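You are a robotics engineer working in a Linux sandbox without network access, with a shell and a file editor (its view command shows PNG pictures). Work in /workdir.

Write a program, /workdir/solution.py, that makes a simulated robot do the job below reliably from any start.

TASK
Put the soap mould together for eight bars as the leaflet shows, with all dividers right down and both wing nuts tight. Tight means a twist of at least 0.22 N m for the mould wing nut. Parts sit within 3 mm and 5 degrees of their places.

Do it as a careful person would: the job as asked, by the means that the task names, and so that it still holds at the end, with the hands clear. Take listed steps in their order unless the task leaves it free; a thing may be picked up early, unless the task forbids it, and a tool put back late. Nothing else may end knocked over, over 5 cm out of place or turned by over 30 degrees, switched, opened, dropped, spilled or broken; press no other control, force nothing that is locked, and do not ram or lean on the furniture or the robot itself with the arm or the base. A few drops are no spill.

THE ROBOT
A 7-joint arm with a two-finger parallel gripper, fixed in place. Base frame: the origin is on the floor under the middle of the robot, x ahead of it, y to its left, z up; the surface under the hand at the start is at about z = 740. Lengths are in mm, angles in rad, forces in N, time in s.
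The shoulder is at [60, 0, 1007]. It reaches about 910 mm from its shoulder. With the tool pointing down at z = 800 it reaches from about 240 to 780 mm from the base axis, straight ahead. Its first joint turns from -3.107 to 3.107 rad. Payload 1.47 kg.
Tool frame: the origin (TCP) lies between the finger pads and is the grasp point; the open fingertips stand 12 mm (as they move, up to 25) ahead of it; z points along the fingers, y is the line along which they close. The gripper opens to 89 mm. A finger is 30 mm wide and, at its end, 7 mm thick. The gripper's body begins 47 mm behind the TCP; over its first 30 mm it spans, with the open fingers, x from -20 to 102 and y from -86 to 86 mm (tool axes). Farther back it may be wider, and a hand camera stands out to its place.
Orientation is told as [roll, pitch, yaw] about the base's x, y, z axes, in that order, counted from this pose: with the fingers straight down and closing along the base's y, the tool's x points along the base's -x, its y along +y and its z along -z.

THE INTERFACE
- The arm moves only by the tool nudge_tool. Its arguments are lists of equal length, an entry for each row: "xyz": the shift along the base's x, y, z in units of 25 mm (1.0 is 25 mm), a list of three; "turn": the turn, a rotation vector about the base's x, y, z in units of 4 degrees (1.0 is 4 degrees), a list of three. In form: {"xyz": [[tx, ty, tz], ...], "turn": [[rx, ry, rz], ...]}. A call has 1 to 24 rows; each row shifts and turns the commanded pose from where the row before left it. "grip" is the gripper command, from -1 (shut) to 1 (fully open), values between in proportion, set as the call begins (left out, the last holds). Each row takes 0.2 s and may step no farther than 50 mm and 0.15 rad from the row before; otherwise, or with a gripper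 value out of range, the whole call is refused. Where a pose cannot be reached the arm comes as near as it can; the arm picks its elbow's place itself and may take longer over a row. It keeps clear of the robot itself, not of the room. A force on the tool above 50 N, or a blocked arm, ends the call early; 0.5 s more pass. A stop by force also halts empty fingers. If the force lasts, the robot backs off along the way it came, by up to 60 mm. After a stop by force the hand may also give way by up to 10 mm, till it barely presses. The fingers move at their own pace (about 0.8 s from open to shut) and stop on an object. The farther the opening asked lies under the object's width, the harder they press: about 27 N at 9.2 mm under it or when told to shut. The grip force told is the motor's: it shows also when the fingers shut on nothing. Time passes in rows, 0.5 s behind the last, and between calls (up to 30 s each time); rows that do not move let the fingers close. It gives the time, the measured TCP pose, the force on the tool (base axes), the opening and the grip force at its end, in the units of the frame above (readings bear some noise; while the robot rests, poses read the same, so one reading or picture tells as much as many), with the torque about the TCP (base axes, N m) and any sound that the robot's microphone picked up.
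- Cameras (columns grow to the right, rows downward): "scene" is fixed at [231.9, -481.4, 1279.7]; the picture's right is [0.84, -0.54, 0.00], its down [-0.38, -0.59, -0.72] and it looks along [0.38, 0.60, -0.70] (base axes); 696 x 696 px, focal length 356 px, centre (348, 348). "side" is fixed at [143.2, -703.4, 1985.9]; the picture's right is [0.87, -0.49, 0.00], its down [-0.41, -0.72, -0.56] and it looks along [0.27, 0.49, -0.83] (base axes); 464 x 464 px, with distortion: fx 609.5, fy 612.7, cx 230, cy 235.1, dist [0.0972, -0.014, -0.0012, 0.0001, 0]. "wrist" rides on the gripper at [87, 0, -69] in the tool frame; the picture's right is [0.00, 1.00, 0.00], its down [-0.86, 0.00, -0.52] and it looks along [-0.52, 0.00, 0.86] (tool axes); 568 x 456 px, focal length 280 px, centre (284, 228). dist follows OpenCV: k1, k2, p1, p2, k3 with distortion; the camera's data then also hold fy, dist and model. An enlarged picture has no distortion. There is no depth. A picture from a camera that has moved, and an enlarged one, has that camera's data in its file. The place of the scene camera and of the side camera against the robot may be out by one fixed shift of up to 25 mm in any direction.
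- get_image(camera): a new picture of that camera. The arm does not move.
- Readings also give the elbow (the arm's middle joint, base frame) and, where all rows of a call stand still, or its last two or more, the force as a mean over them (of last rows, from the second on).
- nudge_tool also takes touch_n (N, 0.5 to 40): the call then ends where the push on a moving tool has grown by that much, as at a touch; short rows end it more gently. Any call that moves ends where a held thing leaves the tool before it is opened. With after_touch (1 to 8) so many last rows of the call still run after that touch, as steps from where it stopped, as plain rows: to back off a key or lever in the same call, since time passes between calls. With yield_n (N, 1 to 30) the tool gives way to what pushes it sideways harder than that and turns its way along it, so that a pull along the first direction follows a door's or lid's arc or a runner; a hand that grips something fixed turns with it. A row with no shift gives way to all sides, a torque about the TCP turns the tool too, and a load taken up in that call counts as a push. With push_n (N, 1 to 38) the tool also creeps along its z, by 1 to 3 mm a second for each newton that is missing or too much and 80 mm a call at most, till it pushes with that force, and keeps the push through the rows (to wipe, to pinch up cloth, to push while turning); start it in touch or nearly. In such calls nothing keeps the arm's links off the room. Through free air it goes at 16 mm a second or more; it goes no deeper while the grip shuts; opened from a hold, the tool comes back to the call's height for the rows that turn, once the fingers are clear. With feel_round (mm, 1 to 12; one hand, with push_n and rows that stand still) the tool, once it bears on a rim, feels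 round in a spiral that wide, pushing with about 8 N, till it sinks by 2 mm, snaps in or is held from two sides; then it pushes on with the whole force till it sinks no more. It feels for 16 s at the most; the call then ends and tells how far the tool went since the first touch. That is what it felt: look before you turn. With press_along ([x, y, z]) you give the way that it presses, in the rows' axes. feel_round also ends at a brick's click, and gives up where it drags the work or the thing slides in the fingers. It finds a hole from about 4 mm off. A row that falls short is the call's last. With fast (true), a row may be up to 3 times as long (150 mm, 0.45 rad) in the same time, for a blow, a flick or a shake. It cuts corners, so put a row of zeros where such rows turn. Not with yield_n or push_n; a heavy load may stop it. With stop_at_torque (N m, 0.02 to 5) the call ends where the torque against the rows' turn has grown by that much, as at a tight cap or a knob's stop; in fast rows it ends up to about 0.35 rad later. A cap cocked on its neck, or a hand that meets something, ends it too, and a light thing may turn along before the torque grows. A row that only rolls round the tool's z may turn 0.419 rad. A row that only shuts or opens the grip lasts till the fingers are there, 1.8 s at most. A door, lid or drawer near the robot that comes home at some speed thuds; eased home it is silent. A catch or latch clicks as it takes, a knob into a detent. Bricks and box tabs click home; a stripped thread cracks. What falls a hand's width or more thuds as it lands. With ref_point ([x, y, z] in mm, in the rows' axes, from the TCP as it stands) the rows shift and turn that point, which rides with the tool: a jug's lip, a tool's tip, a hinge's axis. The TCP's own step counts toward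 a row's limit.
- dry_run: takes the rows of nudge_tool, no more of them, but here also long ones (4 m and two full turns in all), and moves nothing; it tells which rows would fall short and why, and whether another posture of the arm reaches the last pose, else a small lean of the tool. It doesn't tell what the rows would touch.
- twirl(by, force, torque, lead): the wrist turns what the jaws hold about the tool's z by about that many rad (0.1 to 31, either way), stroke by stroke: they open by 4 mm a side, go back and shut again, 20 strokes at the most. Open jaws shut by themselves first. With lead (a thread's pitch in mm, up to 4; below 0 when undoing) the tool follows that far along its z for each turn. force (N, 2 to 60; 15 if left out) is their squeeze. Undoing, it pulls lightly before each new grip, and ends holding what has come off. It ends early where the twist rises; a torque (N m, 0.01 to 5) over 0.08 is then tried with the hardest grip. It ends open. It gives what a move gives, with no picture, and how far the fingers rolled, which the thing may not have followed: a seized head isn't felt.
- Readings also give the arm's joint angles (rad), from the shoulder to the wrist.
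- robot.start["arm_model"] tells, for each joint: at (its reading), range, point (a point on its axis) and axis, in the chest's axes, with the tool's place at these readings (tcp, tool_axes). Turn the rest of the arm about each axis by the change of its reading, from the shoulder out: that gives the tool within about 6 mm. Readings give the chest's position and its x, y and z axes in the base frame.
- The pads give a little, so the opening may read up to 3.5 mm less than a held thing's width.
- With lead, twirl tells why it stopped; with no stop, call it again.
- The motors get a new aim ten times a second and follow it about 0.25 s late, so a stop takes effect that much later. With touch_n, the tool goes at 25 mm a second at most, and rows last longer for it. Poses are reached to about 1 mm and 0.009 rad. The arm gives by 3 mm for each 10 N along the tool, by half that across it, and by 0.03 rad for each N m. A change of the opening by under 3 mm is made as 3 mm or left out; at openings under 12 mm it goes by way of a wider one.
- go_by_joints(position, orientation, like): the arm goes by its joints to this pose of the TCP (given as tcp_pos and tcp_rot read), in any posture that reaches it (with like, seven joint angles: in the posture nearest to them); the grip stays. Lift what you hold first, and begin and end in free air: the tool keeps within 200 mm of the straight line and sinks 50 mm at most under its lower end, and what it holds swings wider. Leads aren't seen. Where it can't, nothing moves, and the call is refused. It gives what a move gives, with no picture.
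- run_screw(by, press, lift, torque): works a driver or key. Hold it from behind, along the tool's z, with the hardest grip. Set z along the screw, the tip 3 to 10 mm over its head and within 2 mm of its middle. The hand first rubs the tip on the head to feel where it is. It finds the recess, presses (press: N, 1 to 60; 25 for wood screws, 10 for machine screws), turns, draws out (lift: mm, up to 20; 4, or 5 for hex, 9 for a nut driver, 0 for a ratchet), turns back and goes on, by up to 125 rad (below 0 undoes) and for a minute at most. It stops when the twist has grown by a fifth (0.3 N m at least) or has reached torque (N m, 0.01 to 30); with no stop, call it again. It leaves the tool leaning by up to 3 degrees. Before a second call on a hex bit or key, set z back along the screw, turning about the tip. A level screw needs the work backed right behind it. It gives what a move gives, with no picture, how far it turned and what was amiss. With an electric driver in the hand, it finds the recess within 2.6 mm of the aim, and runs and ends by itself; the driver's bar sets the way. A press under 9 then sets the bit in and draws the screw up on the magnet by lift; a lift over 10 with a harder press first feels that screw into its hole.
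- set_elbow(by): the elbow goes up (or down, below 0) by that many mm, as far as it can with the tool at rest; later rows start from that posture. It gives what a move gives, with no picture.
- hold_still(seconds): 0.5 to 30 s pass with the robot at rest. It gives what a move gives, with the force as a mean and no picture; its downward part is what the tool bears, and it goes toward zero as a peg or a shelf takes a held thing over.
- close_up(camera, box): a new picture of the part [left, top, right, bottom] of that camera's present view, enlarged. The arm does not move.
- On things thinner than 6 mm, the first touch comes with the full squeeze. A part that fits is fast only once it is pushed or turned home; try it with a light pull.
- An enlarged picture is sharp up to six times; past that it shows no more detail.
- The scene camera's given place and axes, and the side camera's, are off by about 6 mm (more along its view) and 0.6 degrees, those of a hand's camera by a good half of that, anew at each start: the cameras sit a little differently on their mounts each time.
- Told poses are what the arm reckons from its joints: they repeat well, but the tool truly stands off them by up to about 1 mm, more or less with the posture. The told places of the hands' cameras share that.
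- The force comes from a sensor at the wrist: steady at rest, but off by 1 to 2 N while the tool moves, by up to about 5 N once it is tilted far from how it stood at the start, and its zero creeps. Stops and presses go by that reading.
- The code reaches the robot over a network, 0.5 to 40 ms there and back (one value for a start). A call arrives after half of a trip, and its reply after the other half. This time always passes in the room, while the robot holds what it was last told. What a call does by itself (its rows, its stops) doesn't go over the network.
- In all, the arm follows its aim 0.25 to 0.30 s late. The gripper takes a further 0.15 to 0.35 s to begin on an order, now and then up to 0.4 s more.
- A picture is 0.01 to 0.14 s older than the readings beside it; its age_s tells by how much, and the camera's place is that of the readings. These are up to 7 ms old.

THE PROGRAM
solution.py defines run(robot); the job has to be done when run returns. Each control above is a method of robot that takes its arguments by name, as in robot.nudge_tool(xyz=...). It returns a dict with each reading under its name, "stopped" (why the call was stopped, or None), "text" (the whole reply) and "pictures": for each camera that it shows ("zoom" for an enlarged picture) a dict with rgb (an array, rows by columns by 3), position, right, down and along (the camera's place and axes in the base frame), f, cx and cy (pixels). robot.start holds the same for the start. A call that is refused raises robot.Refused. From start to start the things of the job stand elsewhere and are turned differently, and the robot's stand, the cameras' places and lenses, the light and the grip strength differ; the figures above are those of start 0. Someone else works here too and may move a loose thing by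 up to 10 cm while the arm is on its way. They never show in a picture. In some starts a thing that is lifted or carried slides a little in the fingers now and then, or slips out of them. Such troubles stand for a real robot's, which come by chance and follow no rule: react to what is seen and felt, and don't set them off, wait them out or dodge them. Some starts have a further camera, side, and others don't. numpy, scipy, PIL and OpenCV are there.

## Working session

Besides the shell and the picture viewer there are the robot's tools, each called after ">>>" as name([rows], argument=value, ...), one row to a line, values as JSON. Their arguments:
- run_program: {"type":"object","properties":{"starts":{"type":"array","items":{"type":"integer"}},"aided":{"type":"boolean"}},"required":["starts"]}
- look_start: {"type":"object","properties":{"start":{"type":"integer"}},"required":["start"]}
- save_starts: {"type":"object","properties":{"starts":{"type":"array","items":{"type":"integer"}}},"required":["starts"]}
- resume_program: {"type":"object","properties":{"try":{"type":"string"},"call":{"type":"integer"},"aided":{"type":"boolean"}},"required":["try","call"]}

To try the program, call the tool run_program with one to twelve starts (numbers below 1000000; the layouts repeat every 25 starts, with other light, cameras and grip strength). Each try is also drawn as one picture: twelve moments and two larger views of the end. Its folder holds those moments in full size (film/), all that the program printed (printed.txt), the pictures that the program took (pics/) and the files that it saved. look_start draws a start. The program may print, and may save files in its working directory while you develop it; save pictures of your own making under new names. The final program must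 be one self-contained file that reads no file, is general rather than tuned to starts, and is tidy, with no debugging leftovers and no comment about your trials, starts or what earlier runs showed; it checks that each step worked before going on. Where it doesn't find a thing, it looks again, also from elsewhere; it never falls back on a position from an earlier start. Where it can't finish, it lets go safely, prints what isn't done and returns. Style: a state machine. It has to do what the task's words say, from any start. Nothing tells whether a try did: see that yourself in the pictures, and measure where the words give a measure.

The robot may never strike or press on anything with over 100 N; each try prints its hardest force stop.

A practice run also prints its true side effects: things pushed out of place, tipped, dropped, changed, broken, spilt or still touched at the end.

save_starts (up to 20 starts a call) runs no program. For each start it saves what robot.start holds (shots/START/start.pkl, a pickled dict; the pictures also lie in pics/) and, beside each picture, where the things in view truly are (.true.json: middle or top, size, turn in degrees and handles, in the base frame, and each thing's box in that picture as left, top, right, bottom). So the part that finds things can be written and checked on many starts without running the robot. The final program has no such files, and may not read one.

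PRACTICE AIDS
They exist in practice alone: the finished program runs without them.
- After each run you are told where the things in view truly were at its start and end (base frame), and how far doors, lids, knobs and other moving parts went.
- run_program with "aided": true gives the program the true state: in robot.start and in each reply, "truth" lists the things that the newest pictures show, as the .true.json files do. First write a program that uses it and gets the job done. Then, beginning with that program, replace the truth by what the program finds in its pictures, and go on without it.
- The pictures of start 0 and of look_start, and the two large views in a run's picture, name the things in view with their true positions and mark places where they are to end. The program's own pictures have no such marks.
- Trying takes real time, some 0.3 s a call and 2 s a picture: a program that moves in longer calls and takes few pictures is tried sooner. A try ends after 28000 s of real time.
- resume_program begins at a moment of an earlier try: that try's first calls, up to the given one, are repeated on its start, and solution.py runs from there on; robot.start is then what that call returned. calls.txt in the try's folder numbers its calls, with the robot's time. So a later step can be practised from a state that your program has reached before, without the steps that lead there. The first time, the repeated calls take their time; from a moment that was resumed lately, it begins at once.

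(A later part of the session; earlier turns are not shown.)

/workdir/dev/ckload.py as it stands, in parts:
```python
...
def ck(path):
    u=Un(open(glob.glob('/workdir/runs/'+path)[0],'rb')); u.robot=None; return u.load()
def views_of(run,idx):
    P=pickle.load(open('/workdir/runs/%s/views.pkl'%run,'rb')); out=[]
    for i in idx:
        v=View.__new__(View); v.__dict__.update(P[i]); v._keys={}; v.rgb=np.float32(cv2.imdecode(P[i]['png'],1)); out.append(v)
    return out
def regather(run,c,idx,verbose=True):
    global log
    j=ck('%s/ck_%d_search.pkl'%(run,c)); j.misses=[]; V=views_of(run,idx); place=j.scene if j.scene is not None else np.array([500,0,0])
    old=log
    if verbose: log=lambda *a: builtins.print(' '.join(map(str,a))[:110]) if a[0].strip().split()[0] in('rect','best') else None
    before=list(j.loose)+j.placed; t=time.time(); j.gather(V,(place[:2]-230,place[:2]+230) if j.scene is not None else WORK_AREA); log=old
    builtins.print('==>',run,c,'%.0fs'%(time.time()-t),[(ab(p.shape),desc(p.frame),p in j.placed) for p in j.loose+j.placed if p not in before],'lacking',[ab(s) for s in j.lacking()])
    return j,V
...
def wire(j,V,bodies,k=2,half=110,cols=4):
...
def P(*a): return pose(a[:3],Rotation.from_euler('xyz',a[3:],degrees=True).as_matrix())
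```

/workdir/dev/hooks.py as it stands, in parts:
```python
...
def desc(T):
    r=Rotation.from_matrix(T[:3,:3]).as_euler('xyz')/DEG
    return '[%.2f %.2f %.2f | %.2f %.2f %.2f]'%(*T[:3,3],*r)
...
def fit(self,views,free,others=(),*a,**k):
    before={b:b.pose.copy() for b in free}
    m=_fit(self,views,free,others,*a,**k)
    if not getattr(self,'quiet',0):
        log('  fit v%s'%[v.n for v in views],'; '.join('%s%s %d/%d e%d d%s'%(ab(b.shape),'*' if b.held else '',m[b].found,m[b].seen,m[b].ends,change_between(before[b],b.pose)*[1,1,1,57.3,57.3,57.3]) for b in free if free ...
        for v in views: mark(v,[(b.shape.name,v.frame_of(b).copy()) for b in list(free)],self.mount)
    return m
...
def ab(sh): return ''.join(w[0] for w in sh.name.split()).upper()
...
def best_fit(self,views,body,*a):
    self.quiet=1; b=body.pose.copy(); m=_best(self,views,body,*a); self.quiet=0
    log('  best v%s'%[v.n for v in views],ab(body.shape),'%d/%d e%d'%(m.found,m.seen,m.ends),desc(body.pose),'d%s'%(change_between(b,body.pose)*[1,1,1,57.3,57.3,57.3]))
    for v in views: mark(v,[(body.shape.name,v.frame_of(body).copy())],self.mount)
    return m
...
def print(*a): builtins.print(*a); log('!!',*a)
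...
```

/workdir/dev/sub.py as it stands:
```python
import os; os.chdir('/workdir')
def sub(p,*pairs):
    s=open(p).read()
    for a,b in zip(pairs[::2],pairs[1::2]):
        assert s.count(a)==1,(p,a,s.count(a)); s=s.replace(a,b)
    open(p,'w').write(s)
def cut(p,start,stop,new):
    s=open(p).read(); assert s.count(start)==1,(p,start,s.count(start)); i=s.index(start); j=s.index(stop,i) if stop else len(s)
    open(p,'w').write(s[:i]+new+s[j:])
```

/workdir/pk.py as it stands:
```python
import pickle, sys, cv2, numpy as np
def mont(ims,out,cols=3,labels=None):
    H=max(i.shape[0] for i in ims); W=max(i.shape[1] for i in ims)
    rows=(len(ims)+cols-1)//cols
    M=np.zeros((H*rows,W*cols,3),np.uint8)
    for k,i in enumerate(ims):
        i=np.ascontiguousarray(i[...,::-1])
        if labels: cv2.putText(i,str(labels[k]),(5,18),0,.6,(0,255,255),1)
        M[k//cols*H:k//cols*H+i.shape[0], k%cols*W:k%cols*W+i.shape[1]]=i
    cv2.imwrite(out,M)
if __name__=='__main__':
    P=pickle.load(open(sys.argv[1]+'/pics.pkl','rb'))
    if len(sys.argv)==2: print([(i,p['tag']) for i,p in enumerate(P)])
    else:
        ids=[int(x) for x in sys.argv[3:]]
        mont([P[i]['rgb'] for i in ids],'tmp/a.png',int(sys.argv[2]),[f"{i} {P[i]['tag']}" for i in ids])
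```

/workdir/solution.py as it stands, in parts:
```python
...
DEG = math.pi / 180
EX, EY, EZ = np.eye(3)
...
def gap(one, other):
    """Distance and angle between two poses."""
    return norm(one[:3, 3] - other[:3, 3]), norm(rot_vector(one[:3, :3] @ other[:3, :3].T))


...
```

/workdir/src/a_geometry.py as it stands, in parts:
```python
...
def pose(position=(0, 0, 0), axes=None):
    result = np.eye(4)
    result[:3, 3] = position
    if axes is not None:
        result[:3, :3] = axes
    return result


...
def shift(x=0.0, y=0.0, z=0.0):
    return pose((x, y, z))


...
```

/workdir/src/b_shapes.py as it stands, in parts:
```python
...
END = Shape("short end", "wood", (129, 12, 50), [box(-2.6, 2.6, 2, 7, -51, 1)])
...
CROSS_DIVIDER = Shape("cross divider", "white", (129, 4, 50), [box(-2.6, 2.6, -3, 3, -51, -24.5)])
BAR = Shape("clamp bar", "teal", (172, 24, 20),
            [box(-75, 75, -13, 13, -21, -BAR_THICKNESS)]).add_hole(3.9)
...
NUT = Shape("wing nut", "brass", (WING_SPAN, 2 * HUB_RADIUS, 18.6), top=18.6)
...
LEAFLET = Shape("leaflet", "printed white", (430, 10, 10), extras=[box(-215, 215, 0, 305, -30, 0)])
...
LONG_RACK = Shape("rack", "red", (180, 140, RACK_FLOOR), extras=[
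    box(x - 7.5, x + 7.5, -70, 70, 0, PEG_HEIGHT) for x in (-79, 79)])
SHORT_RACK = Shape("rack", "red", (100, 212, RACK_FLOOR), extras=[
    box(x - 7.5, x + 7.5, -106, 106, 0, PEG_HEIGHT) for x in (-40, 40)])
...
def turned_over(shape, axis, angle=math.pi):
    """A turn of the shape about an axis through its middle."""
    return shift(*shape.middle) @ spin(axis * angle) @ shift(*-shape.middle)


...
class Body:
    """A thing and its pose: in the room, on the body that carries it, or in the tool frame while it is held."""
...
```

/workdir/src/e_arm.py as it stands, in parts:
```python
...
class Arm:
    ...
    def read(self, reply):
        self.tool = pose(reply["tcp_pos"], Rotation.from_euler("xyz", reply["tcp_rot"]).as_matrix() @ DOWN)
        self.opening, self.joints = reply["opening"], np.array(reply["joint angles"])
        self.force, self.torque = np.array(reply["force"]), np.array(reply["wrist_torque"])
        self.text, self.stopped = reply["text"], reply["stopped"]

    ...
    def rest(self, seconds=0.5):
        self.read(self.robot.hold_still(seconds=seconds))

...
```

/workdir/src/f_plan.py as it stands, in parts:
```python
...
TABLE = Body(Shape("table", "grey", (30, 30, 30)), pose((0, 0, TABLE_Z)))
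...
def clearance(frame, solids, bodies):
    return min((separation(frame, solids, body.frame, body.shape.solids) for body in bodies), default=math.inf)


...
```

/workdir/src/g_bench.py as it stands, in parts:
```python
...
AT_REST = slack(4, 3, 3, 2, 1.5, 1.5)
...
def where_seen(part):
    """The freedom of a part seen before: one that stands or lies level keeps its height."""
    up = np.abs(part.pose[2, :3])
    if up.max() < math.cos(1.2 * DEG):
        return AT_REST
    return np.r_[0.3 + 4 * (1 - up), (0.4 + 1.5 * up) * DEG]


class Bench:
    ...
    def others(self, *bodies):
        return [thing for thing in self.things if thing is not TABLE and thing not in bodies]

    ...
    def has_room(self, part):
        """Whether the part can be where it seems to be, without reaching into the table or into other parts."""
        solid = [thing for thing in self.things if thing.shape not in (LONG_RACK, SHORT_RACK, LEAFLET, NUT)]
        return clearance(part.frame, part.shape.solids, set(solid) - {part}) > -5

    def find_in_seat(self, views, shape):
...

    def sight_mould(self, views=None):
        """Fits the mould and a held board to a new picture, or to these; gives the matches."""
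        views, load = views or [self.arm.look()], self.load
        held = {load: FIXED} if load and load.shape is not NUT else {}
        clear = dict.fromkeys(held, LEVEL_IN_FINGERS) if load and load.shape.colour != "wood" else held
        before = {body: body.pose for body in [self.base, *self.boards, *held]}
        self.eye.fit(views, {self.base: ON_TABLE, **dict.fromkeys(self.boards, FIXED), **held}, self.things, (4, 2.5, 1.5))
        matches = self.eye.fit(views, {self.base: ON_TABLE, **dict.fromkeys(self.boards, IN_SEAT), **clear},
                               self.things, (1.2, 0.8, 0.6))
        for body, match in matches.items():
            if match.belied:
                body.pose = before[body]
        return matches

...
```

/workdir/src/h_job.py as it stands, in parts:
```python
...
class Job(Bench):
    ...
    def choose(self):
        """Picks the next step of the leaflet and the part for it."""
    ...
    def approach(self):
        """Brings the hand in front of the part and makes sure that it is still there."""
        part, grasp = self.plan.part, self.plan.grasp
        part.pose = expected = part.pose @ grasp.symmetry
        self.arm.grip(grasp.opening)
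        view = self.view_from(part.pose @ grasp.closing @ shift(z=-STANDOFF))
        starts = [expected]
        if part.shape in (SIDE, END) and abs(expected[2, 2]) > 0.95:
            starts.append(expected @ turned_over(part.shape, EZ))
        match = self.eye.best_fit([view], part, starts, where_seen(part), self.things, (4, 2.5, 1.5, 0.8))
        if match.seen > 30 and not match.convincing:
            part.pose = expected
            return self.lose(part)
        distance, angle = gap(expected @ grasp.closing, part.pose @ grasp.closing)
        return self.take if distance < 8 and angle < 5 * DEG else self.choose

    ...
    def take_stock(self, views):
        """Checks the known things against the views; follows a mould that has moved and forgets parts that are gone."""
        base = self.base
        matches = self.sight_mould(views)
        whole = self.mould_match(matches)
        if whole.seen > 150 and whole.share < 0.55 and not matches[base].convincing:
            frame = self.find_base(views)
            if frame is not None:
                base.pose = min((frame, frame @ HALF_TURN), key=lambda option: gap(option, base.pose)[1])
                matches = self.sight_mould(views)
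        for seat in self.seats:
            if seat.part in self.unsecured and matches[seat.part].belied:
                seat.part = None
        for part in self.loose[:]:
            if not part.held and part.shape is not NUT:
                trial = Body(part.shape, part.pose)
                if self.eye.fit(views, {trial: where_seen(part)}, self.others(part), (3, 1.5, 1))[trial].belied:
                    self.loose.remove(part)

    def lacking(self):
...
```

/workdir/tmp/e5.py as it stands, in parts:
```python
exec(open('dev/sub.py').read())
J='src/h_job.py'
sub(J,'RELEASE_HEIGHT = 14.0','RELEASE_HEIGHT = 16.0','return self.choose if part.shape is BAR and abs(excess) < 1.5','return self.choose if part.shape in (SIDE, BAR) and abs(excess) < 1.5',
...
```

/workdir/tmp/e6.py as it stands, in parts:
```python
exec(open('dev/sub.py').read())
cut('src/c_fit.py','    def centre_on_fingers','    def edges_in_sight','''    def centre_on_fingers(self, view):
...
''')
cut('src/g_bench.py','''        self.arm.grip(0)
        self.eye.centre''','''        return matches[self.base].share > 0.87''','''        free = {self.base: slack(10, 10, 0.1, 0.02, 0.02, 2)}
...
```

```bash
cd /workdir && cat src/c_fit.py; cat > /tmp/u.py <<'E'
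exec(open('/workdir/dev/ckload.py').read())
j=ck('031_start34/ck_488_search.pkl'); V=views_of('031_start34',[71,72,73,74])
wire(j,V,[Body(BAR,P(547.5,267.5,752.05,0,0,8.9))],3,70,2)
E
python3 /tmp/u.py
```

```text
# ---------------------------------------------------------------- pictures and edge fitting

KEY_CHANNEL = {"wood": (1.0, 0.2, -0.35), "dull wood": (1.3, 0.0, -0.8), "white": (0.2, 0.3, 0.5),
               "teal": (-1.7, 1.1, 0.6)}
EDGE_GLOW = 0.8


def ramp(values, zero, one):
    return np.clip((values - zero) / (one - zero), 0, 1)


class View:
    """One picture of the wrist camera, with the pose of the tool."""

    def __init__(self, picture, tool, opening):
        self.f, self.cx, self.cy = picture["f"], picture["cx"], picture["cy"]
        rgb = np.asarray(picture["rgb"], np.float32)
        if picture.get("dist") is not None:
            given = np.array([[self.f, 0, self.cx - 0.5], [0, picture.get("fy", self.f), self.cy - 0.5], [0, 0, 1]])
            ideal = given.copy()
            ideal[1, 1] = self.f
            rgb = cv2.undistort(rgb, given, np.array(picture["dist"], float), None, ideal)
        self.rgb = rgb
        self.height, self.width = rgb.shape[:2]
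        self.tool, self.opening = tool, opening
        self._keys = {}

    def key(self, colour):
        """The picture in the one channel that shows a part's lit face best."""
        if colour not in self._keys:
            self._keys[colour] = cv2.GaussianBlur(self.rgb @ np.float32(KEY_CHANNEL[colour]), (0, 0), 0.7)
        return self._keys[colour]

    def grey(self):
        """The commonest dull colour, which from above is that of the table."""
        colours = self.rgb[::3, ::3].reshape(-1, 3)
        total = colours.sum(axis=1)
        dull = colours[(np.ptp(colours, axis=1) < 0.12 * total) & (total > 150) & (total < 570)]
        return np.median(dull, axis=0) if len(dull) else np.float32((110, 110, 110))

    def likeness(self, colour):
        """From 0 to 1, how well each pixel fits a part's colour."""
        if colour == "printed white":
            paper = cv2.morphologyEx(self.likeness("white"), cv2.MORPH_CLOSE, np.ones((9, 9), np.uint8))
            framed = np.pad(paper > 0.5, ((1, 0), (0, 0)), constant_values=True)
            return np.maximum(paper, ndimage.binary_fill_holes(framed)[1:])
        red, green, blue = np.moveaxis(cv2.GaussianBlur(self.rgb, (0, 0), 0.6) / self.grey(), -1, 0)
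        total = red + green + blue + 0.1
        warm, yellow = (red - green) / total, (green - blue) / total
        if colour == "white":
            return ramp(total, 3.8, 4.7) * ramp(np.abs(warm + yellow), 0.1, 0.06)
        if colour == "teal":
            return ramp(warm, -0.03, -0.06) * ramp(yellow, 0.02, 0)
        if colour == "brass":
            return ramp(yellow - 0.5 * np.abs(warm), 0.1, 0.14) * ramp(total, 0.8, 1.4)
        return ramp(yellow, 0.02, 0.045) * ramp(warm, 0, 0.02) * ramp(yellow - 0.55 * warm, 0, 0.015)

    def pixels(self, in_camera):
        depth = np.maximum(in_camera[..., 2:], 1e-3)
        return self.f * in_camera[..., :2] / depth + (self.cx - 0.5, self.cy - 0.5)

    def inside(self, pixels, margin=0):
        return np.all((pixels > margin) & (pixels < (self.width - 1 - margin, self.height - 1 - margin)), axis=-1)

    def frame_of(self, body):
        return self.tool @ body.pose if body.held else body.frame


def first_hit(starts, rays, frame, solids):
    """After how many of its own lengths each ray meets one of the boxes, which are given in `frame`."""
    starts, rays = apply(inv(frame), starts)[..., None, None, :], (rays @ frame[:3, :3])[..., None, None, :]
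    cuts = (solids - starts) / np.where(np.abs(rays) < 1e-9, 1e-9, rays)
    enter, leave = cuts.min(axis=-2).max(axis=-1), cuts.max(axis=-2).min(axis=-1)
    return np.where((enter < leave) & (leave > 0), enter, np.inf).min(axis=-1)


def hidden(points, eye, frame, solids):
    return first_hit(eye, points - eye, frame, solids) < 1


def sample(image, pixels):
    pixels = np.float32(pixels)
    return cv2.remap(image, pixels[..., 0], pixels[..., 1], cv2.INTER_LINEAR, borderMode=cv2.BORDER_REPLICATE)


def nudged(frame, change):
    return frame @ pose(change[:3], rot(change[3:]))


def change_between(frame, other):
    step = inv(frame) @ other
    return np.r_[step[:3, 3], rot_vector(step[:3, :3])]


def leverage(frame, points, slopes):
    """How readings with these slopes at these points change as the frame shifts and turns along its own axes."""
    slopes = slopes @ frame[:3, :3]
    return np.c_[slopes, np.cross(apply(inv(frame), points), slopes)]


def slack(x, y, z, roll, pitch, yaw):
    """How far a pose may be off along and round its own axes (mm and degrees)."""
    return np.array([x, y, z, roll * DEG, pitch * DEG, yaw * DEG])


@dataclass
class Match:
    """How many of a body's edge points were in sight and how many were found; `ends` counts the crosswise ones."""
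    seen: int = 0
    found: float = 0.0
    ends: float = 0.0

    @property
    def share(self):
        return self.found / max(self.seen, 1)

    @property
    def merit(self):
        return 2 * self.found - self.seen + 2 * self.ends

    @property
    def convincing(self):
        return self.seen > 15 and self.share > 0.7

    @property
    def doubtful(self):
        return self.seen > 40 and self.share < 0.56

    @property
    def belied(self):
        return self.seen > 40 and self.share < 0.35


class Eye:
    """The wrist camera: fits the edges of known shapes to its pictures."""

    def __init__(self, picture, tool):
        axes = np.array([picture["right"], picture["down"], picture["along"]], float).T
        self.mount = inv(tool) @ pose(picture["position"], Rotation.from_matrix(axes).as_matrix())

    def camera(self, view):
        return view.tool @ self.mount

    def project(self, view, points):
        return view.pixels(apply(inv(self.camera(view)), points))

    def rays(self, view, pixels):
        """The rays through the pixels, each reaching 1 mm along the camera's view."""
        plane = (np.asarray(pixels, float) - (view.cx - 0.5, view.cy - 0.5)) / view.f
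        return np.concatenate([plane, np.ones(plane.shape[:-1] + (1,))], axis=-1) @ self.camera(view)[:3, :3].T

    def on_level(self, view, pixels, z):
        """Where the rays through the pixels meet the height z."""
        eye, rays = self.camera(view)[:3, 3], self.rays(view, pixels)
        return eye + rays * (z - eye[2]) / rays[..., 2:]

    def centre_on_fingers(self, view):
        """Shifts the camera's seat sideways until the shut fingers stand where the view shows them, between like edges."""
        tip = apply(inv(self.mount), (15.5, 0, fingertip_reach(0) - 5))
        column, row = view.pixels(tip)
        left = int(column) - 40
        patch = np.log(cv2.GaussianBlur(view.rgb.sum(axis=2), (0, 0), 0.8) + 60)[int(row) - 8:int(row) + 20, left:left + 81]
        steps = np.gradient(patch, axis=1)
        mirrored = sum(np.convolve(np.maximum(step, 0), np.maximum(-step, 0)) for step in steps)
        best = 70 + int(mirrored[70:91].argmax())
        before, at, after = mirrored[best - 1:best + 2]
        middle = left + (best + 0.5 * (before - after) / min(before - 2 * at + after, -1e-9)) / 2
        self.mount = shift(y=np.clip((column - middle) * tip[2] / view.f, -1.5, 1.5)) @ self.mount

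    def edges_in_sight(self, view, camera, body, others):
        """Edge points of the body's upward faces that the camera sees, and the way out of the face there."""
        frame, shape = view.frame_of(body), body.shape
        axes, eye = frame[:3, :3], camera[:3, 3]
        a_is_up = shape.face_a @ axes[2] > shape.face_b @ axes[2]
        lit = np.where(a_is_up[:, None], shape.face_a, shape.face_b) @ axes.T
        out = np.where(a_is_up[:, None], shape.face_b, shape.face_a) @ axes.T
        points = apply(frame, shape.points)
        level = np.abs(np.sum(lit * (points - apply(frame, shape.middle)), axis=1))
        outermost = level > np.abs(lit @ axes) @ shape.size / 2 - 0.1
        keep = (lit[:, 2] > 0.42) & outermost & (np.sum(lit * unit(eye - points), axis=1) > 0.15)
        in_camera = apply(inv(camera), points)
        keep &= (in_camera[:, 2] > 20) & view.inside(view.pixels(in_camera), 4)
        index = np.flatnonzero(keep)
        blockers = [(view.frame_of(other), other.shape.solids) for other in others if other is not body]
        blockers.append((view.tool, finger_boxes(view.opening) + box(-1, 1, -0.3, 0.3, -1, 1)))
        for step in (-1.0, 1.2):
            for blocker in blockers + [(frame, shape.solids)]:
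                if len(index):
                    index = index[~hidden(points[index] + 0.3 * lit[index] + step * out[index], eye, *blocker)]
        return points[index], shape.ways[index] @ axes.T, out[index]

    def measure(self, view, camera, body, others, reach):
        """Looks across each edge, `reach` mm to either side, for the step from the lit face to its surroundings."""
        points, ways, out = self.edges_in_sight(view, camera, body, others)
        if not len(points):
            return None
        to_camera = inv(camera)
        in_camera = apply(to_camera, points)
        pixels = view.pixels(in_camera)
        along = unit(view.pixels(apply(to_camera, points + 0.5 * ways)) - pixels)
        across = along[:, ::-1] * (1, -1)
        outward = np.sum(across * (view.pixels(apply(to_camera, points + 0.5 * out)) - pixels), axis=1)
        across *= np.sign(outward)[:, None]
        scale = view.f / in_camera[:, 2]
        span = np.maximum(reach * scale, 2.0)
        steps = np.arange(-math.ceil(span.max()) - 2, math.ceil(span.max()) + 2.1, 0.5)
        line = pixels[:, None] + across[:, None] * steps[None, :, None]
        image = view.key(body.shape.colour)
        profile = sum(sample(image, line + along[:, None] * side) for side in (-0.8, 0, 0.8)) / 3
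        fall = np.zeros_like(profile)
        fall[:, 2:-2] = (profile[:, :-4] - profile[:, 4:]) / 2
        peak = (fall >= np.roll(fall, 1, 1)) & (fall > np.roll(fall, -1, 1)) & (np.abs(steps) <= span[:, None])
        merit = np.where(peak, np.sqrt(np.maximum(fall, 0)) * np.exp(-0.5 * (steps / span[:, None]) ** 2), 0)
        best = np.clip(merit.argmax(axis=1), 1, len(steps) - 2)
        before, at, after = (fall[np.arange(len(best)), best + k] for k in (-1, 0, 1))
        offset = steps[best] + 0.25 * (before - after) / np.minimum(before - 2 * at + after, -1e-6)
        strength = np.where(merit.max(axis=1) > 0, np.clip((at - 1.5) / 5, 0, 1), 0)
        slope = np.c_[across, -np.sum(across * in_camera[:, :2], axis=1) / in_camera[:, 2]] * scale[:, None]
        crosswise = np.abs(ways @ view.frame_of(body)[:3, 0]) < 0.5
        return (points, slope @ camera[:3, :3].T, 2 * np.abs(outward),
                (np.where(strength > 0, offset, 0), strength, scale, crosswise))

    def fit(self, views, free, others=(), reaches=(3, 1.5, 0.8, 0.6), mount_slack=None):
        """Moves the bodies in `free` (each with its slack) onto their edges in the views.

        With `mount_slack` (round the TCP) the camera's seat on the hand is fitted too. Gives a Match for each body.
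        """
        bodies = list(free)
        everything = bodies + [body for body in others if body not in free]
        first_view = len(bodies) + 1
        drift = slack(0.25, 0.25, 0.25, 0.03, 0.03, 0.03) if len(views) > 1 else np.full(6, 1e-6)
        slacks = np.concatenate([free[body] for body in bodies]
                                + [np.full(6, 1e-6) if mount_slack is None else mount_slack] + [drift] * len(views))
        priors = [body.pose.copy() for body in bodies] + [np.eye(4)] * (1 + len(views))
        state = [frame.copy() for frame in priors]
        matches = {}
        for reach in reaches:
            samples = []
            for v, view in enumerate(views):
                camera = view.tool @ state[len(bodies)] @ self.mount @ state[first_view + v]
                for b, body in enumerate(bodies):
                    measured = self.measure(view, camera, body, everything, reach)
                    if measured is None:
                        continue
                    points, slope, widening, readings = measured
                    row = np.zeros((len(points), len(state), 6))
                    for mover in {body, body.carrier} & set(bodies):
                        row[:, bodies.index(mover)] = leverage(view.frame_of(mover), points, slope)
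                    row[:, len(bodies)] = -leverage(view.tool, points, slope)
                    row[:, first_view + v] = 0 if body.held else -leverage(camera, points, slope)
                    glow = np.outer(EDGE_GLOW * np.hypot(1, 0.4 * widening), np.eye(len(bodies))[b])
                    samples.append((np.c_[row.reshape(len(points), -1) * slacks, glow],
                                    np.full(len(points), b), *readings))
            if not samples:
                return {body: Match() for body in bodies}
            rows, owners, offsets, weights, scales, crosswise = map(np.concatenate, zip(*samples))
            so_far = np.concatenate([change_between(*pair) for pair in zip(priors, state)]) / slacks
            so_far, noise, rest = np.r_[so_far, np.zeros(len(bodies))], np.hypot(0.35, 0.15 * scales), offsets
            for tolerance in (1.0, 0.7, 0.5, 0.35, 0.25, 0.25):
                limit = np.maximum(tolerance * reach * scales, 1.2 * noise)
                weight = weights / (1 + (rest / limit) ** 2) ** 2 / (2 * noise) ** 2
                step = np.linalg.solve(rows.T @ (rows * weight[:, None]) + np.eye(len(so_far)),
                                       rows.T @ (weight * offsets) - so_far)
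                rest = offsets - rows @ step
            changes = (step[:len(slacks)] * slacks).reshape(-1, 6)
            state = [nudged(frame, change) for frame, change in zip(state, changes)]
            found = ramp(weights, 0, 0.4) * (np.abs(rest) < 2.5 * noise)
            for b, body in enumerate(bodies):
                body.pose, own = state[b], owners == b
                matches[body] = Match(int(own.sum()), found[own].sum(), found[own & crosswise].sum())
        if mount_slack is not None:
            self.mount = state[len(bodies)] @ self.mount
        return matches

    def best_fit(self, views, body, starts, freedom, others, reaches):
        """Fits the body from each of several poses and leaves it at the one that matches best."""
        trials = []
        for start in starts:
            body.pose = start
            trials.append((self.fit(views, {body: freedom}, others, reaches)[body], body.pose))
        match, body.pose = max(trials, key=lambda trial: trial[0].merit)
        return match
```

View /workdir/tmp/a.png

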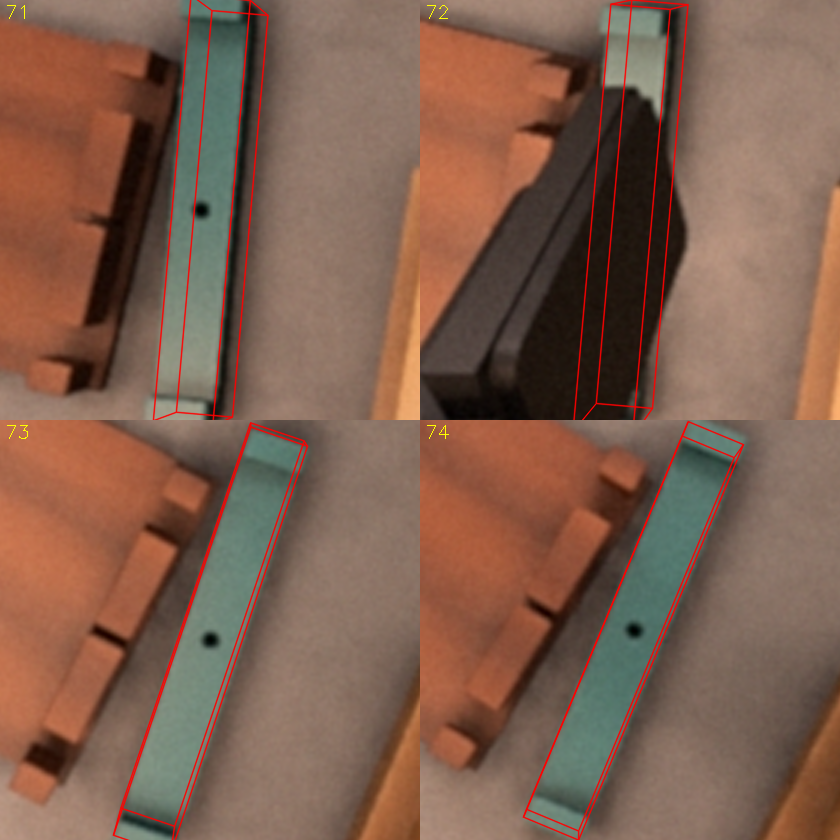

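```bash
cd /workdir && python3 - <<'E'
exec(open('dev/sub.py').read())
sub('src/c_fit.py',"outermost = level > np.abs(lit @ axes) @ shape.size / 2 - 0.1","outermost = (level > np.abs(lit @ axes) @ shape.size / 2 - 0.1) | (shape is BAR)")
E
cat > /tmp/u.py <<'E'
exec(open('/workdir/dev/ckload.py').read())
regather('031_start34',488,[71,72,73,74],False)
E
python3 /tmp/u.py; W=130 ./lg runs/031_start35 | grep -E "^== |Setback|DROP" | tail -22 | tr '\n' ';';  W=130 ./lg runs/031_start35 | awk '/== search/{n++} n==2' | grep -v "^ #" | head -32; cat src/d_find.py
```

```text
==> 031_start34 488 10s [('CB', '[547.83 268.17 739.11 | -176.03 0.75 8.88]', False)] lacking []
== enter #119;== sink #127;== press_home #132;== choose #143;== approach #143 SE c0.0 seat;== take #149;== carry #153;DROP SE at [661.03 -115.20 926.96 | 0.11 0.04 41.29] in base [-153.26 269.03 140.7];!! Setback: the part has left the fingers;== recover #156;== search #160;!! Setback: not to be found: short end;== choose #221;== search #221;!! Setback: not to be found: short end;== choose #284;== search #284;!! Setback: not to be found: short end;== choose #346;== search #346;!! Setback: not to be found: short end;== give_up #407;== search #221
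 fit v[41, 42, 43, 44] B 740/770 e316 d[0.27 -0.01 0.06 0.01 0.01 0.01]
 fit v[41, 42, 43, 44] B 725/764 e308 d[-0.07 0.01 -0.31 0 -0.01 0.]; LS 675/697 e129 d[-0.04 -0.11 -0.03 0.17 0.01 -0.]; LS 684/7
 fit v[41, 42, 43, 44] CB 176/177 e27 d[0.22 -0.1 -0.01 -0.06 -0.17 0.05]
 fit v[41, 42, 43, 44] CB 86/90 e15 d[0.06 0.24 0 -0.05 0.07 -0.09]
 fit v[41, 42, 43, 44] LD 173/181 e33 d[-0.29 0.36 0.04 0.01 0.04 0.01]
 fit v[41, 42, 43, 44] CD 176/176 e12 d[-0.01 0.25 -0.03 -0.01 0.08 0.07]
 fit v[41, 42, 43, 44] CD 150/186 e3 d[-1.03 -1.16 0.04 0 -0.03 0.24]
 fit v[41, 42, 43, 44] CD 175/176 e12 d[-0.28 0.11 -0.02 -0.01 0.11 0.06]
 best v[41, 42, 43, 44] SE 73/336 e0 [561.69 138.50 807.90 | 0.05 0.02 101.61] d[561.69 138.5 807.9 0.02 0.06 101.62]
 rect SE 0.68 [589.09 -92.96 752.21 | 88.85 -1.15 -102.32]
 best v[41, 42, 43, 44] SE 242/294 e41 [636.42 -101.45 751.13 | -95.65 -3.66 -104.07] d[-1.83 -0.08 -48.06 175.38 3.69 2.9]
 best v[41, 42, 43, 44] SE 249/293 e48 [587.52 -88.50 757.57 | -84.06 3.87 75.85] d[-0.63 -8.71 -45.02 -175.03 4.28 -2.94]
 best v[41, 42, 43, 44] SE 194/326 e0 [595.12 -62.78 753.63 | -84.74 3.14 76.15] d[-0.01 1.4 -49.85 -175.8 2.92 -2.47]
 rect SE 0.79 [634.54 -102.21 752.14 | 97.11 6.59 74.92]
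 best v[41, 42, 43, 44] SE 249/294 e49 [587.86 -88.83 757.30 | -82.93 4.73 75.37] d[0.18 -0.83 -48.83 179.91 2.81 -1.06]
 best v[41, 42, 43, 44] SE 204/288 e77 [633.27 -99.31 753.96 | -102.42 -2.08 -102.58] d[-0.52 -4.42 5.74 0.94 -2.45 -179.04]
 rect SE 0.46 [597.30 -82.92 790.00 | 1.14 1.15 -92.92]
 best v[41, 42, 43, 44] SE 34/239 e18 [596.40 -84.00 787.60 | 1.11 2.37 -93.49] d[1.18 -0.89 -2.36 -0.01 1.21 -0.6]
 best v[41, 42, 43, 44] SE 33/253 e9 [591.67 -68.86 805.20 | -1.14 1.27 83.79] d[-1.88 0.41 1.65 -0.23 0.05 178.63]
 best v[41, 42, 43, 44] SE 55/240 e6 [587.97 -62.16 767.51 | 178.60 2.31 -98.95] d[-2.39 0.52 -49.15 179.75 -0.09 -1.84]
 rect SE 0.55 [588.00 -83.60 811.46 | -18.68 -17.66 95.52]
 best v[41, 42, 43, 44] SE 68/221 e14 [588.07 -83.24 812.06 | -18.58 -18.82 94.72] d[0.52 -0.24 0.4 -0.15 -0.85 -1.1]
 best v[41, 42, 43, 44] SE 39/274 e9 [616.28 -73.57 766.44 | -145.84 22.97 -83.77] d[2.44 -0.44 -49.34 3.19 -179.84 -0.01]
 best v[41, 42, 43, 44] SE 66/255 e22 [598.07 -89.38 725.91 | -174.04 -1.58 -96.07] d[0.79 -0.95 -54.3 -179.41 1.4 0.59]
 rect SE 0.50 [584.06 -24.02 839.30 | 44.99 88.38 122.64]
 best v[41, 42, 43, 44] SE 20/42 e20 [574.88 -72.05 838.17 | -118.85 88.18 138.91] d[0.13 -1.33 -48.88 179.9 0.71 -0.42]
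 best v[41, 42, 43, 44] SE 20/42 e20 [577.22 -78.53 828.42 | -107.34 88.13 150.15] d[-0.09 -2.11 -48.47 179.02 1.03 -0.96]
 best v[41, 42, 43, 44] SE 7/42 e7 [585.24 -44.96 839.85 | -128.46 -88.25 -133.58] d[-0.83 -0.71 -0.06 0.09 -0.12 -179.75]
 rect SE 0.51 [612.24 -44.41 841.98 | 106.73 60.68 4.42]
 best v[41, 42, 43, 44] SE 21/42 e21 [613.77 -45.40 842.80 | 106.65 61.20 5.21] d[0 1.91 0.57 -0.78 0.22 -0.61]
 best v[41, 42, 43, 44] SE 21/42 e21 [623.92 -30.43 819.79 | 130.76 56.07 31.88] d[-0.32 1.94 0.45 -1.68 0.23 -0.64]
# ---------------------------------------------------------------- finding things on the table

HALF_TURN = spin(EZ * math.pi)


def outline_mask(eye, view, frame, solids, grow=0):
    """The pixels that the boxes cover."""
    mask = np.zeros((view.height, view.width), np.uint8)
    to_camera = inv(eye.camera(view)) @ frame
    for solid in grown(solids, grow):
        points = apply(to_camera, corners(solid))
        if points[:, 2].max() > 10:
            points[:, 2] = np.maximum(points[:, 2], 10)
            cv2.fillConvexPoly(mask, cv2.convexHull(np.int32(np.round(view.pixels(points)))), 1)
    return mask > 0


def skin(solids, spacing=16.0):
    """Points over the faces of the boxes."""
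    points = []
    for low, high in solids:
        grid = np.array(list(itertools.product(*(np.linspace(a, b, math.ceil((b - a) / spacing) + 1)
                                                 for a, b in zip(low, high)))))
        points.append(grid[np.any((grid == low) | (grid == high), axis=1)])
    return np.concatenate(points)


def table_grid(area):
    """A table of points, 3 mm apart, over an area of the table."""
    (x0, y0), (x1, y1) = area
    return np.float32(np.moveaxis(np.mgrid[x0:x1:3, y0:y1:3, TABLE_Z:TABLE_Z + 1], 0, -1)[:, :, 0])


class Relief:
    """The height of the known things over a grid on the table."""
    CELL, ORIGIN, CELLS = 3.0, np.array([0.0, -900.0]), (400, 600)

    def __init__(self, bodies, grow=0.0):
        self.heights = np.full(self.CELLS, TABLE_Z)
        for body in bodies:
            for solid in grown(body.shape.hull, grow):
                low, high = np.sort(self.cell_of(apply(body.frame, corners(solid))), axis=0)[[0, -1]]
                window = tuple(slice(first, last + 1) for first, last in zip(low, high))
                places = self.ORIGIN + self.CELL * np.moveaxis(np.mgrid[window], 0, -1)
                tops = 2000 - first_hit(np.dstack([places, np.full(places.shape[:2], 2000)]), -EZ, body.frame, solid[None])
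                self.heights[window] = np.maximum(self.heights[window], tops)

    def cell_of(self, points):
        return np.clip(np.int32((points[..., :2] - self.ORIGIN) / self.CELL + 0.5), 0, np.subtract(self.CELLS, 1))

    def under(self, points):
        cells = self.cell_of(points)
        return self.heights[cells[..., 0], cells[..., 1]]


@dataclass
class Attitude:
    """A way to rest: the turn that brings a face up, that face's heights, and the span of its roll, pitch and yaw."""
    face: np.ndarray
    heights: tuple
    spans: tuple = (0.0, 0.0, math.pi)


class Search:
    """Looks in several views for a part's upper face: a rectangle of its colour, brighter than what is round it."""

    def __init__(self, eye, views, known):
        self.eye, self.views, self.known = eye, views, []
        self.random = np.random.default_rng(len(known))
        self.depths = [np.where(outline_mask(eye, view, view.tool, np.r_[finger_boxes(view.opening), HAND_BOXES[:1]], 3),
                                0, 3000).astype(np.float32) for view in views]
        self.covers = [np.full(depth.shape, "", "U5") for depth in self.depths]
        self.add(*known)

    def add(self, *bodies):
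        """Takes bodies as known: they hide what is behind them and account for their own colour."""
        self.known += bodies
        self.relief = Relief([body for body in self.known if not body.held], -1.0)
        for body, (view, depth, cover) in itertools.product(bodies, zip(self.views, self.depths, self.covers)):
            frame = view.frame_of(body)
            rows, columns = np.nonzero(outline_mask(self.eye, view, frame, body.shape.hull, 3))
            start, rays = self.eye.camera(view)[:3, 3], self.eye.rays(view, np.c_[columns, rows])
            depth[rows, columns] = np.minimum(depth[rows, columns], first_hit(start, rays, frame, body.shape.hull))
            cover[rows, columns] = body.shape.colour.split()[-1]

    def layers(self, colour):
        """For each view: the key channel, the colour's likeness, its part that is not accounted for, and depth."""
        for view, depth, cover in zip(self.views, self.depths, self.covers):
            like = view.likeness(colour)
            key = view.key(colour) / view.grey().mean() if colour in KEY_CHANNEL else like
            yield np.float32(np.dstack([key, like, like * (cover != colour.split()[-1]), depth]))

    def readings(self, layers, points):
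        """What each view's layers hold at a table of points, and which of these the view shows."""
        for view, layer in zip(self.views, layers):
            to_camera = np.float32(inv(self.eye.camera(view)))
            in_camera = (points.reshape(-1, 3) @ to_camera[:3, :3].T + to_camera[:3, 3]).reshape(points.shape)
            values = cv2.remap(layer, np.float32(view.pixels(in_camera)), None, cv2.INTER_LINEAR)
            yield values, in_camera[..., 2] < values[..., 3] + 4

    def presence(self, layers, points, own_colour=0.0):
        """How surely the views show the colour at the points, counting less where known things have it."""
        total, count = 0.0, 0.5
        for values, shown in self.readings(layers, points):
            total, count = total + shown * (values[..., 2] + own_colour * (values[..., 1] - values[..., 2])), count + shown
        return total / count

    def scores(self, layers, size, centres, axes, blur):
        """How well rectangles with these centres and axes fit; `blur` is how far their edges may be off."""
        spread = np.linspace(-0.44, 0.44, 6)
        rim = np.array([(x, side / 2, 0) for side in (-1, 1) for x in spread]
                       + [(side / 2, y, 0) for side in (-1, 1) for y in (-0.25, 0.25)])
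        out = np.trunc(2 * rim)
        local = np.r_[rim * size - out * np.minimum(blur, size / 2), rim * size + out * (blur + 0.7)]
        points = np.float32(centres[:, None] + local @ np.swapaxes(axes, 1, 2))
        total, count = 0.0, 0.5
        for values, shown in self.readings(layers, points):
            (inside, outside), shown = np.split(values, 2, axis=1), np.logical_and(*np.split(shown, 2, axis=1))
            step = np.clip(5 * (inside[..., 0] - outside[..., 0]), -0.5, 1)
            total = total + shown * (inside[..., 1] * (0.6 * step + 0.3) + 0.4 * inside[..., 2] - 0.3)
            count = count + shown
        face = points[:, :len(rim)]
        back = face - 0.8 * size[2] * axes[:, None, :, 2]
        sunk = np.maximum(ramp(self.relief.under(back) - back[..., 2], 3, 9).mean(axis=1),
                          ramp(self.relief.under(face) - face[..., 2], -5, -2)[:, :12].mean(axis=1) * (size[2] > 10))
        return (total / count) @ np.r_[np.full(12, 0.7 / 12), np.full(4, 0.3 / 4)] - 0.5 * sunk

    def rectangles(self, shape, attitude, area):
        """The likeliest poses of the shape in this attitude, with their scores."""
        layers, random = list(self.layers(shape.colour)), self.random
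        size = np.abs(attitude.face @ shape.size)
        spans = np.array(attitude.spans)
        places = np.float32(random.uniform(np.r_[area[0], attitude.heights[0]], np.r_[area[1], attitude.heights[1]],
                                           (600, 600, 3)))
        odds = (self.presence(layers, places, 0.5) ** 4).ravel() + 1e-9
        centres = places.reshape(-1, 3)[random.choice(odds.size, 20000, p=odds / odds.sum(dtype=float))]
        angles = random.uniform(-spans, spans, centres.shape) * random.random((len(centres), 1)) ** (1, 1, 0)
        for blur, count in ((5, 400), (5, 300), (4, 300), (4, 200), (3, 200), (3, 100), (2, 100), (2, 100), (1.5, 40)):
            axes = Rotation.from_euler("xyz", angles).as_matrix()
            scores = self.scores(layers, size, centres, axes, blur)
            order = np.argsort(-scores)
            niches = np.round(np.c_[centres / (4 * blur), wrap(angles[:, 2], math.pi) / 0.15])[order]
            best = order[np.sort(np.unique(niches, axis=0, return_index=True)[1])[:count]]
            results = [(scores[k], pose(centres[k], axes[k])) for k in best]
            parents = np.repeat(best, 4000 // len(best))
            stride = blur * random.random((len(parents), 1)) * (np.diff(parents, prepend=-1) == 0)[:, None]
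            moves = random.normal(size=(len(parents), 3)) * stride * (4, 1, 2)
            centres = centres[parents] + np.einsum("nij,nj->ni", axes[parents], moves)
            centres[:, 2] = np.clip(centres[:, 2], *attitude.heights)
            angles = angles[parents] + random.normal(size=(len(parents), 3)) * stride * (5, 4, 2) / size[[1, 0, 0]]
            angles[:, :2] = np.clip(angles[:, :2], -spans[:2], spans[:2])
        to_shape = shift(z=-size[2] / 2) @ pose(axes=attitude.face) @ shift(*-shape.middle)
        return [(score, frame @ to_shape) for score, frame in results]

    def leaflet(self, area):
        """The pose of the leaflet, from the straight edge along which it stands on the table; None if none is seen."""
        places = table_grid(area)
        white = np.uint8(self.presence(self.layers(LEAFLET.colour), places) > 0.45)
        patches = cv2.findContours(white, cv2.RETR_EXTERNAL, cv2.CHAIN_APPROX_SIMPLE)[0]
        if max(map(cv2.contourArea, patches), default=0) < 1000:
            return None
        paper = cv2.fillConvexPoly(0 * white, cv2.convexHull(max(patches, key=cv2.contourArea)), 1) > 0
        fronts = {}
        for yaw in np.arange(-40, 41, 2) * DEG:
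            depths = places[paper] @ rot(EZ * yaw)[:, 0]
            fronts[yaw] = places[paper][depths < depths.min() + 14]
        yaw = max(fronts, key=lambda angle: len(fronts[angle]))
        return flat_pose(*fronts[yaw].mean(axis=0), yaw - math.pi / 2) @ shift(y=-8) @ spin(EX * LEAFLET_SLOPE)

    def brass_spots(self, area):
        """Places where the views agree on brass that lies on top of the known things, the surest first."""
        places = table_grid(area)
        places[..., 2] = self.relief.under(places) + NUT.middle[2]
        amount = cv2.GaussianBlur(np.float32(self.presence(self.layers("brass"), places)), (0, 0), 2.5)
        peaks = (amount == ndimage.maximum_filter(amount, 15)) & (amount > 0.05)
        return sorted(zip(amount[peaks], places[peaks]), key=lambda spot: -spot[0])
```

```bash
cd /workdir && python3 - <<'E'
exec(open('dev/sub.py').read())
sub('src/g_bench.py',
'''        """Whether the part can be where it seems to be, without reaching into the table or into other parts."""
        solid = [thing for thing in self.things if thing.shape not in (LONG_RACK, SHORT_RACK, LEAFLET, NUT)]
        return clearance(part.frame, part.shape.solids, set(solid) - {part}) > -5
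''','''        """Whether the part can be where it seems to be, without reaching into the table, the mould or one like it."""
        alike = [thing for thing in self.others(part) if thing.shape.colour == part.shape.colour]
        return clearance(part.frame, part.shape.solids, [TABLE, self.base] + self.boards + alike) > -5
''',
'''    def sight_mould(self, views=None):
''','''    def sight_loose(self, views, part, starts, reaches):
        """Fits a loose board where it was seen, or else farther along its length, and gives the match."""
        match = self.eye.best_fit(views, part, starts, where_seen(part), self.things, reaches)
        if 0.3 < match.share < 0.9:
            pushed = Body(part.shape, part.pose)
            starts = [part.pose @ shift(side * along) for along in (9, 18, 28, 39) for side in (-1, 1)]
            other = self.eye.best_fit(views, pushed, starts, where_seen(part), self.others(part), reaches)
            if other.share > match.share + 0.06 and other.ends > match.ends + 4:
                part.pose, match = pushed.pose, other
        return match

    def sight_mould(self, views=None):
''')
sub('src/h_job.py',
"match = self.eye.best_fit([view], part, starts, where_seen(part), self.things, (4, 2.5, 1.5, 0.8))",
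"match = self.sight_loose([view], part, starts, (4, 2.5, 1.5, 0.8))",
'''                trial = Body(part.shape, part.pose)
                if self.eye.fit(views, {trial: where_seen(part)}, self.others(part), (3, 1.5, 1))[trial].belied:
                    self.loose.remove(part)
''','''                before = part.pose
                match = self.sight_loose(views, part, [before], (3, 1.5, 1))
                if match.belied:
                    self.loose.remove(part)
                elif not match.convincing or gap(before, part.pose)[0] < 3:
                    part.pose = before
''')
E
W=100 ./lg runs/031_start35 | awk '/== search/{n++} n==1' | grep -m1 "fit v"; cat > /tmp/u.py <<'E'
exec(open('/workdir/dev/ckload.py').read())
j0=ck('031_start35/ck_221_search.pkl'); print([(ab(p.shape),desc(p.pose)) for p in j0.loose if p.shape is CROSS_DIVIDER])
j,V=regather('031_start35',221,[41,42,43,44],False)
print([(ab(p.shape),desc(p.pose)) for p in j.loose if p.shape is CROSS_DIVIDER])
wire(j,V,[j.loose[-1]]+[p for p in j.loose if p.shape is CROSS_DIVIDER][:2],3,70,2)
for k in range(5):
    j.misses=[]; s=j.choose(); p=j.plan
    if isinstance(p,Plan): print(s.__name__,ab(p.part.shape),'tool',desc(p.part.pose@p.grasp.symmetry@p.grasp.closing),'d',p.grasp.depth,'seat' if p.seat else desc(p.rest[-1]))
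    else: print(s.__name__,p.way)
    if isinstance(p,Slide): p.part.pose=shift(*p.way)@p.part.pose
    elif p.seat: break
    else: p.part.pose=p.rest[-1]
E
python3 /tmp/u.py
```

```text
 fit v[23, 24, 25, 26] B 375/409 e139 d[0.4 0.32 -0.1 0.06 -0.06 -0.12]
[('CD', '[533.61 -218.42 796.27 | -0.00 -0.07 -0.03]'), ('CD', '[534.07 -130.54 796.46 | 0.01 0.10 179.91]'), ('CD', '[533.82 -174.40 796.25 | 0.00 -0.03 -0.04]')]
==> 031_start35 221 9s [('SE', '[588.08 -89.09 756.73 | -83.14 4.36 75.58]', False)] lacking []
[('CD', '[533.61 -218.42 796.27 | -0.00 -0.07 -0.03]'), ('CD', '[534.07 -130.54 796.46 | 0.01 0.10 179.91]'), ('CD', '[533.82 -174.40 796.25 | 0.00 -0.03 -0.04]')]
approach SE tool [623.86 -60.29 773.10 | 169.56 -48.92 -97.03] d 10.800000000000011 [340.53 -286.23 804.50 | 48.00 -90.00 0.00]
approach SE tool [339.65 -287.21 839.69 | 180.00 58.00 -132.00] d 28 seat
```

View /workdir/tmp/a.png

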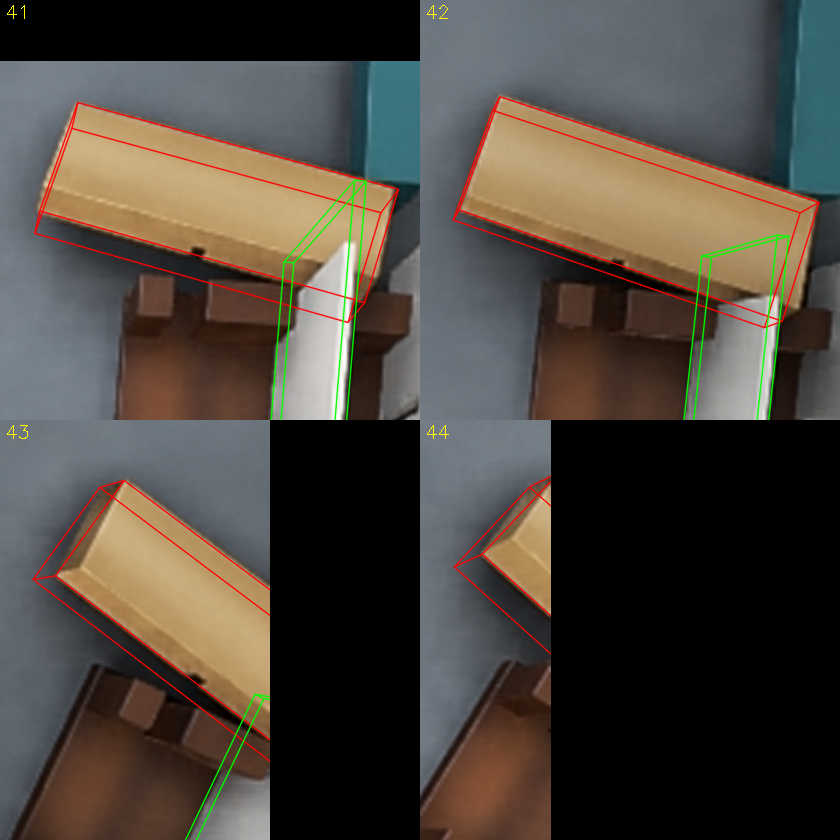

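```bash
cd /workdir && cat > /tmp/u.py <<'E'
exec(open('/workdir/dev/ckload.py').read())
j=ck('031_start35/ck_221_search.pkl'); 
for idx in ([41,42,43,44],[23,24,25,26]):
  V=views_of('031_start35',idx)
  part=[p for p in j.loose if p.shape is CROSS_DIVIDER][1]
  for al in (0,9,18,28,39,-9,-18):
    b=Body(part.shape,part.pose@shift(al)); m=j.eye.fit(V,{b:where_seen(part)},j.others(part),(3,1.5,1))[b]; print(al,m,desc(b.pose))
E
python3 /tmp/u.py
```

```text
0 Match(seen=186, found=np.float32(150.8008), ends=np.float32(3.8007965)) [535.11 -129.39 796.50 | 0.01 0.07 -179.85]
9 Match(seen=189, found=np.float32(166.94234), ends=np.float32(2.9423332)) [524.91 -129.42 796.49 | 0.01 0.05 -179.88]
18 Match(seen=186, found=np.float32(186.0), ends=np.float32(9.0)) [512.76 -129.48 796.44 | 0.01 -0.01 -179.94]
28 Match(seen=181, found=np.float32(168.0), ends=np.float32(0.0)) [506.07 -129.47 796.46 | 0.01 0.06 -179.91]
39 Match(seen=175, found=np.float32(155.0), ends=np.float32(0.0)) [495.07 -129.49 796.44 | 0.01 0.07 -179.91]
-9 Match(seen=181, found=np.float32(130.53046), ends=np.float32(0.15612793)) [543.19 -129.36 796.50 | 0.01 0.08 -179.86]
-18 Match(seen=176, found=np.float32(123.0), ends=np.float32(3.0)) [549.70 -129.34 796.50 | 0.01 0.09 -179.85]
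0 Match(seen=239, found=np.float32(162.53177), ends=np.float32(0.0)) [534.07 -129.84 796.52 | 0.01 0.06 179.84]
9 Match(seen=226, found=np.float32(177.0), ends=np.float32(3.0)) [521.70 -129.80 796.52 | 0.01 0.07 179.80]
18 Match(seen=215, found=np.float32(179.0), ends=np.float32(12.0)) [513.39 -129.77 796.47 | 0.01 0.09 179.78]
28 Match(seen=204, found=np.float32(155.30591), ends=np.float32(0.99129105)) [504.83 -129.71 796.47 | 0.01 0.12 179.78]
39 Match(seen=190, found=np.float32(136.6737), ends=np.float32(0.03488922)) [495.01 -129.68 796.45 | 0.01 0.13 179.73]
-9 Match(seen=245, found=np.float32(154.19592), ends=np.float32(1.9351006)) [543.41 -129.88 796.55 | 0.01 0.02 179.85]
-18 Match(seen=251, found=np.float32(145.60394), ends=np.float32(0.8991718)) [552.27 -129.90 796.56 | 0.01 0.02 179.88]
```

```bash
cd /workdir && python3 - <<'E'
exec(open('dev/sub.py').read())
sub('src/g_bench.py',"for along in (9, 18, 28, 39) for side","for along in range(6, 43, 6) for side","other.ends > match.ends + 4","other.ends > match.ends + 2")
E
cat > /tmp/u.py <<'E'
exec(open('/workdir/dev/ckload.py').read())
for c,idx in ((221,[41,42,43,44]),(160,[23,24,25,26])):
  j,V=regather('031_start35',c,idx,False)
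  print([(ab(p.shape),desc(p.pose)) for p in j.loose if p.shape is CROSS_DIVIDER])
part=j.loose[-1]
V=views_of('031_start35',[23,24,25,26,41,42,43,44])
for r in (-30,-20,-10,0,10,20):
    b=Body(END,part.pose@turned_over(END,EX,r*DEG)); m=j.eye.fit(V,{b:AT_REST},j.others(part),(3,2,1.5,1))[b]; print(r,m,desc(b.pose),b.middle)
E
python3 /tmp/u.py
```

```text
==> 031_start35 221 10s [('SE', '[588.14 -89.12 756.64 | -83.09 4.35 75.59]', False)] lacking []
[('CD', '[533.61 -218.42 796.27 | -0.00 -0.07 -0.03]'), ('CD', '[512.66 -129.43 796.50 | 0.01 -0.03 -179.95]'), ('CD', '[533.82 -174.40 796.25 | 0.00 -0.03 -0.04]')]
==> 031_start35 160 10s [('SE', '[588.79 -88.49 757.23 | -81.98 4.89 75.37]', False)] lacking []
[('CD', '[533.61 -218.42 796.27 | -0.00 -0.07 -0.03]'), ('CD', '[513.37 -129.77 796.54 | 0.01 0.03 179.78]'), ('CD', '[533.82 -174.40 796.25 | 0.00 -0.03 -0.04]')]
-30 Match(seen=616, found=np.float32(356.0), ends=np.float32(59.0)) [591.99 -92.01 736.17 | -106.16 4.64 75.40] [615.37 -97.52 743.11]
-20 Match(seen=686, found=np.float32(514.0), ends=np.float32(117.0)) [588.35 -88.85 756.05 | -85.72 4.66 75.42] [612.44 -95.28 754.19]
-10 Match(seen=686, found=np.float32(596.0), ends=np.float32(115.0)) [588.62 -88.80 756.19 | -82.85 4.71 75.36] [612.56 -95.32 753.09]
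0 Match(seen=686, found=np.float32(592.0), ends=np.float32(111.0)) [588.62 -88.72 756.36 | -82.52 4.76 75.36] [612.54 -95.25 753.12]
10 Match(seen=679, found=np.float32(650.4223), ends=np.float32(188.0)) [590.57 -88.47 766.68 | -70.62 4.63 75.48] [613.23 -95.03 758.41]
20 Match(seen=679, found=np.float32(650.3377), ends=np.float32(188.0)) [590.59 -88.48 766.78 | -70.38 4.61 75.48] [613.21 -95.04 758.41]
```

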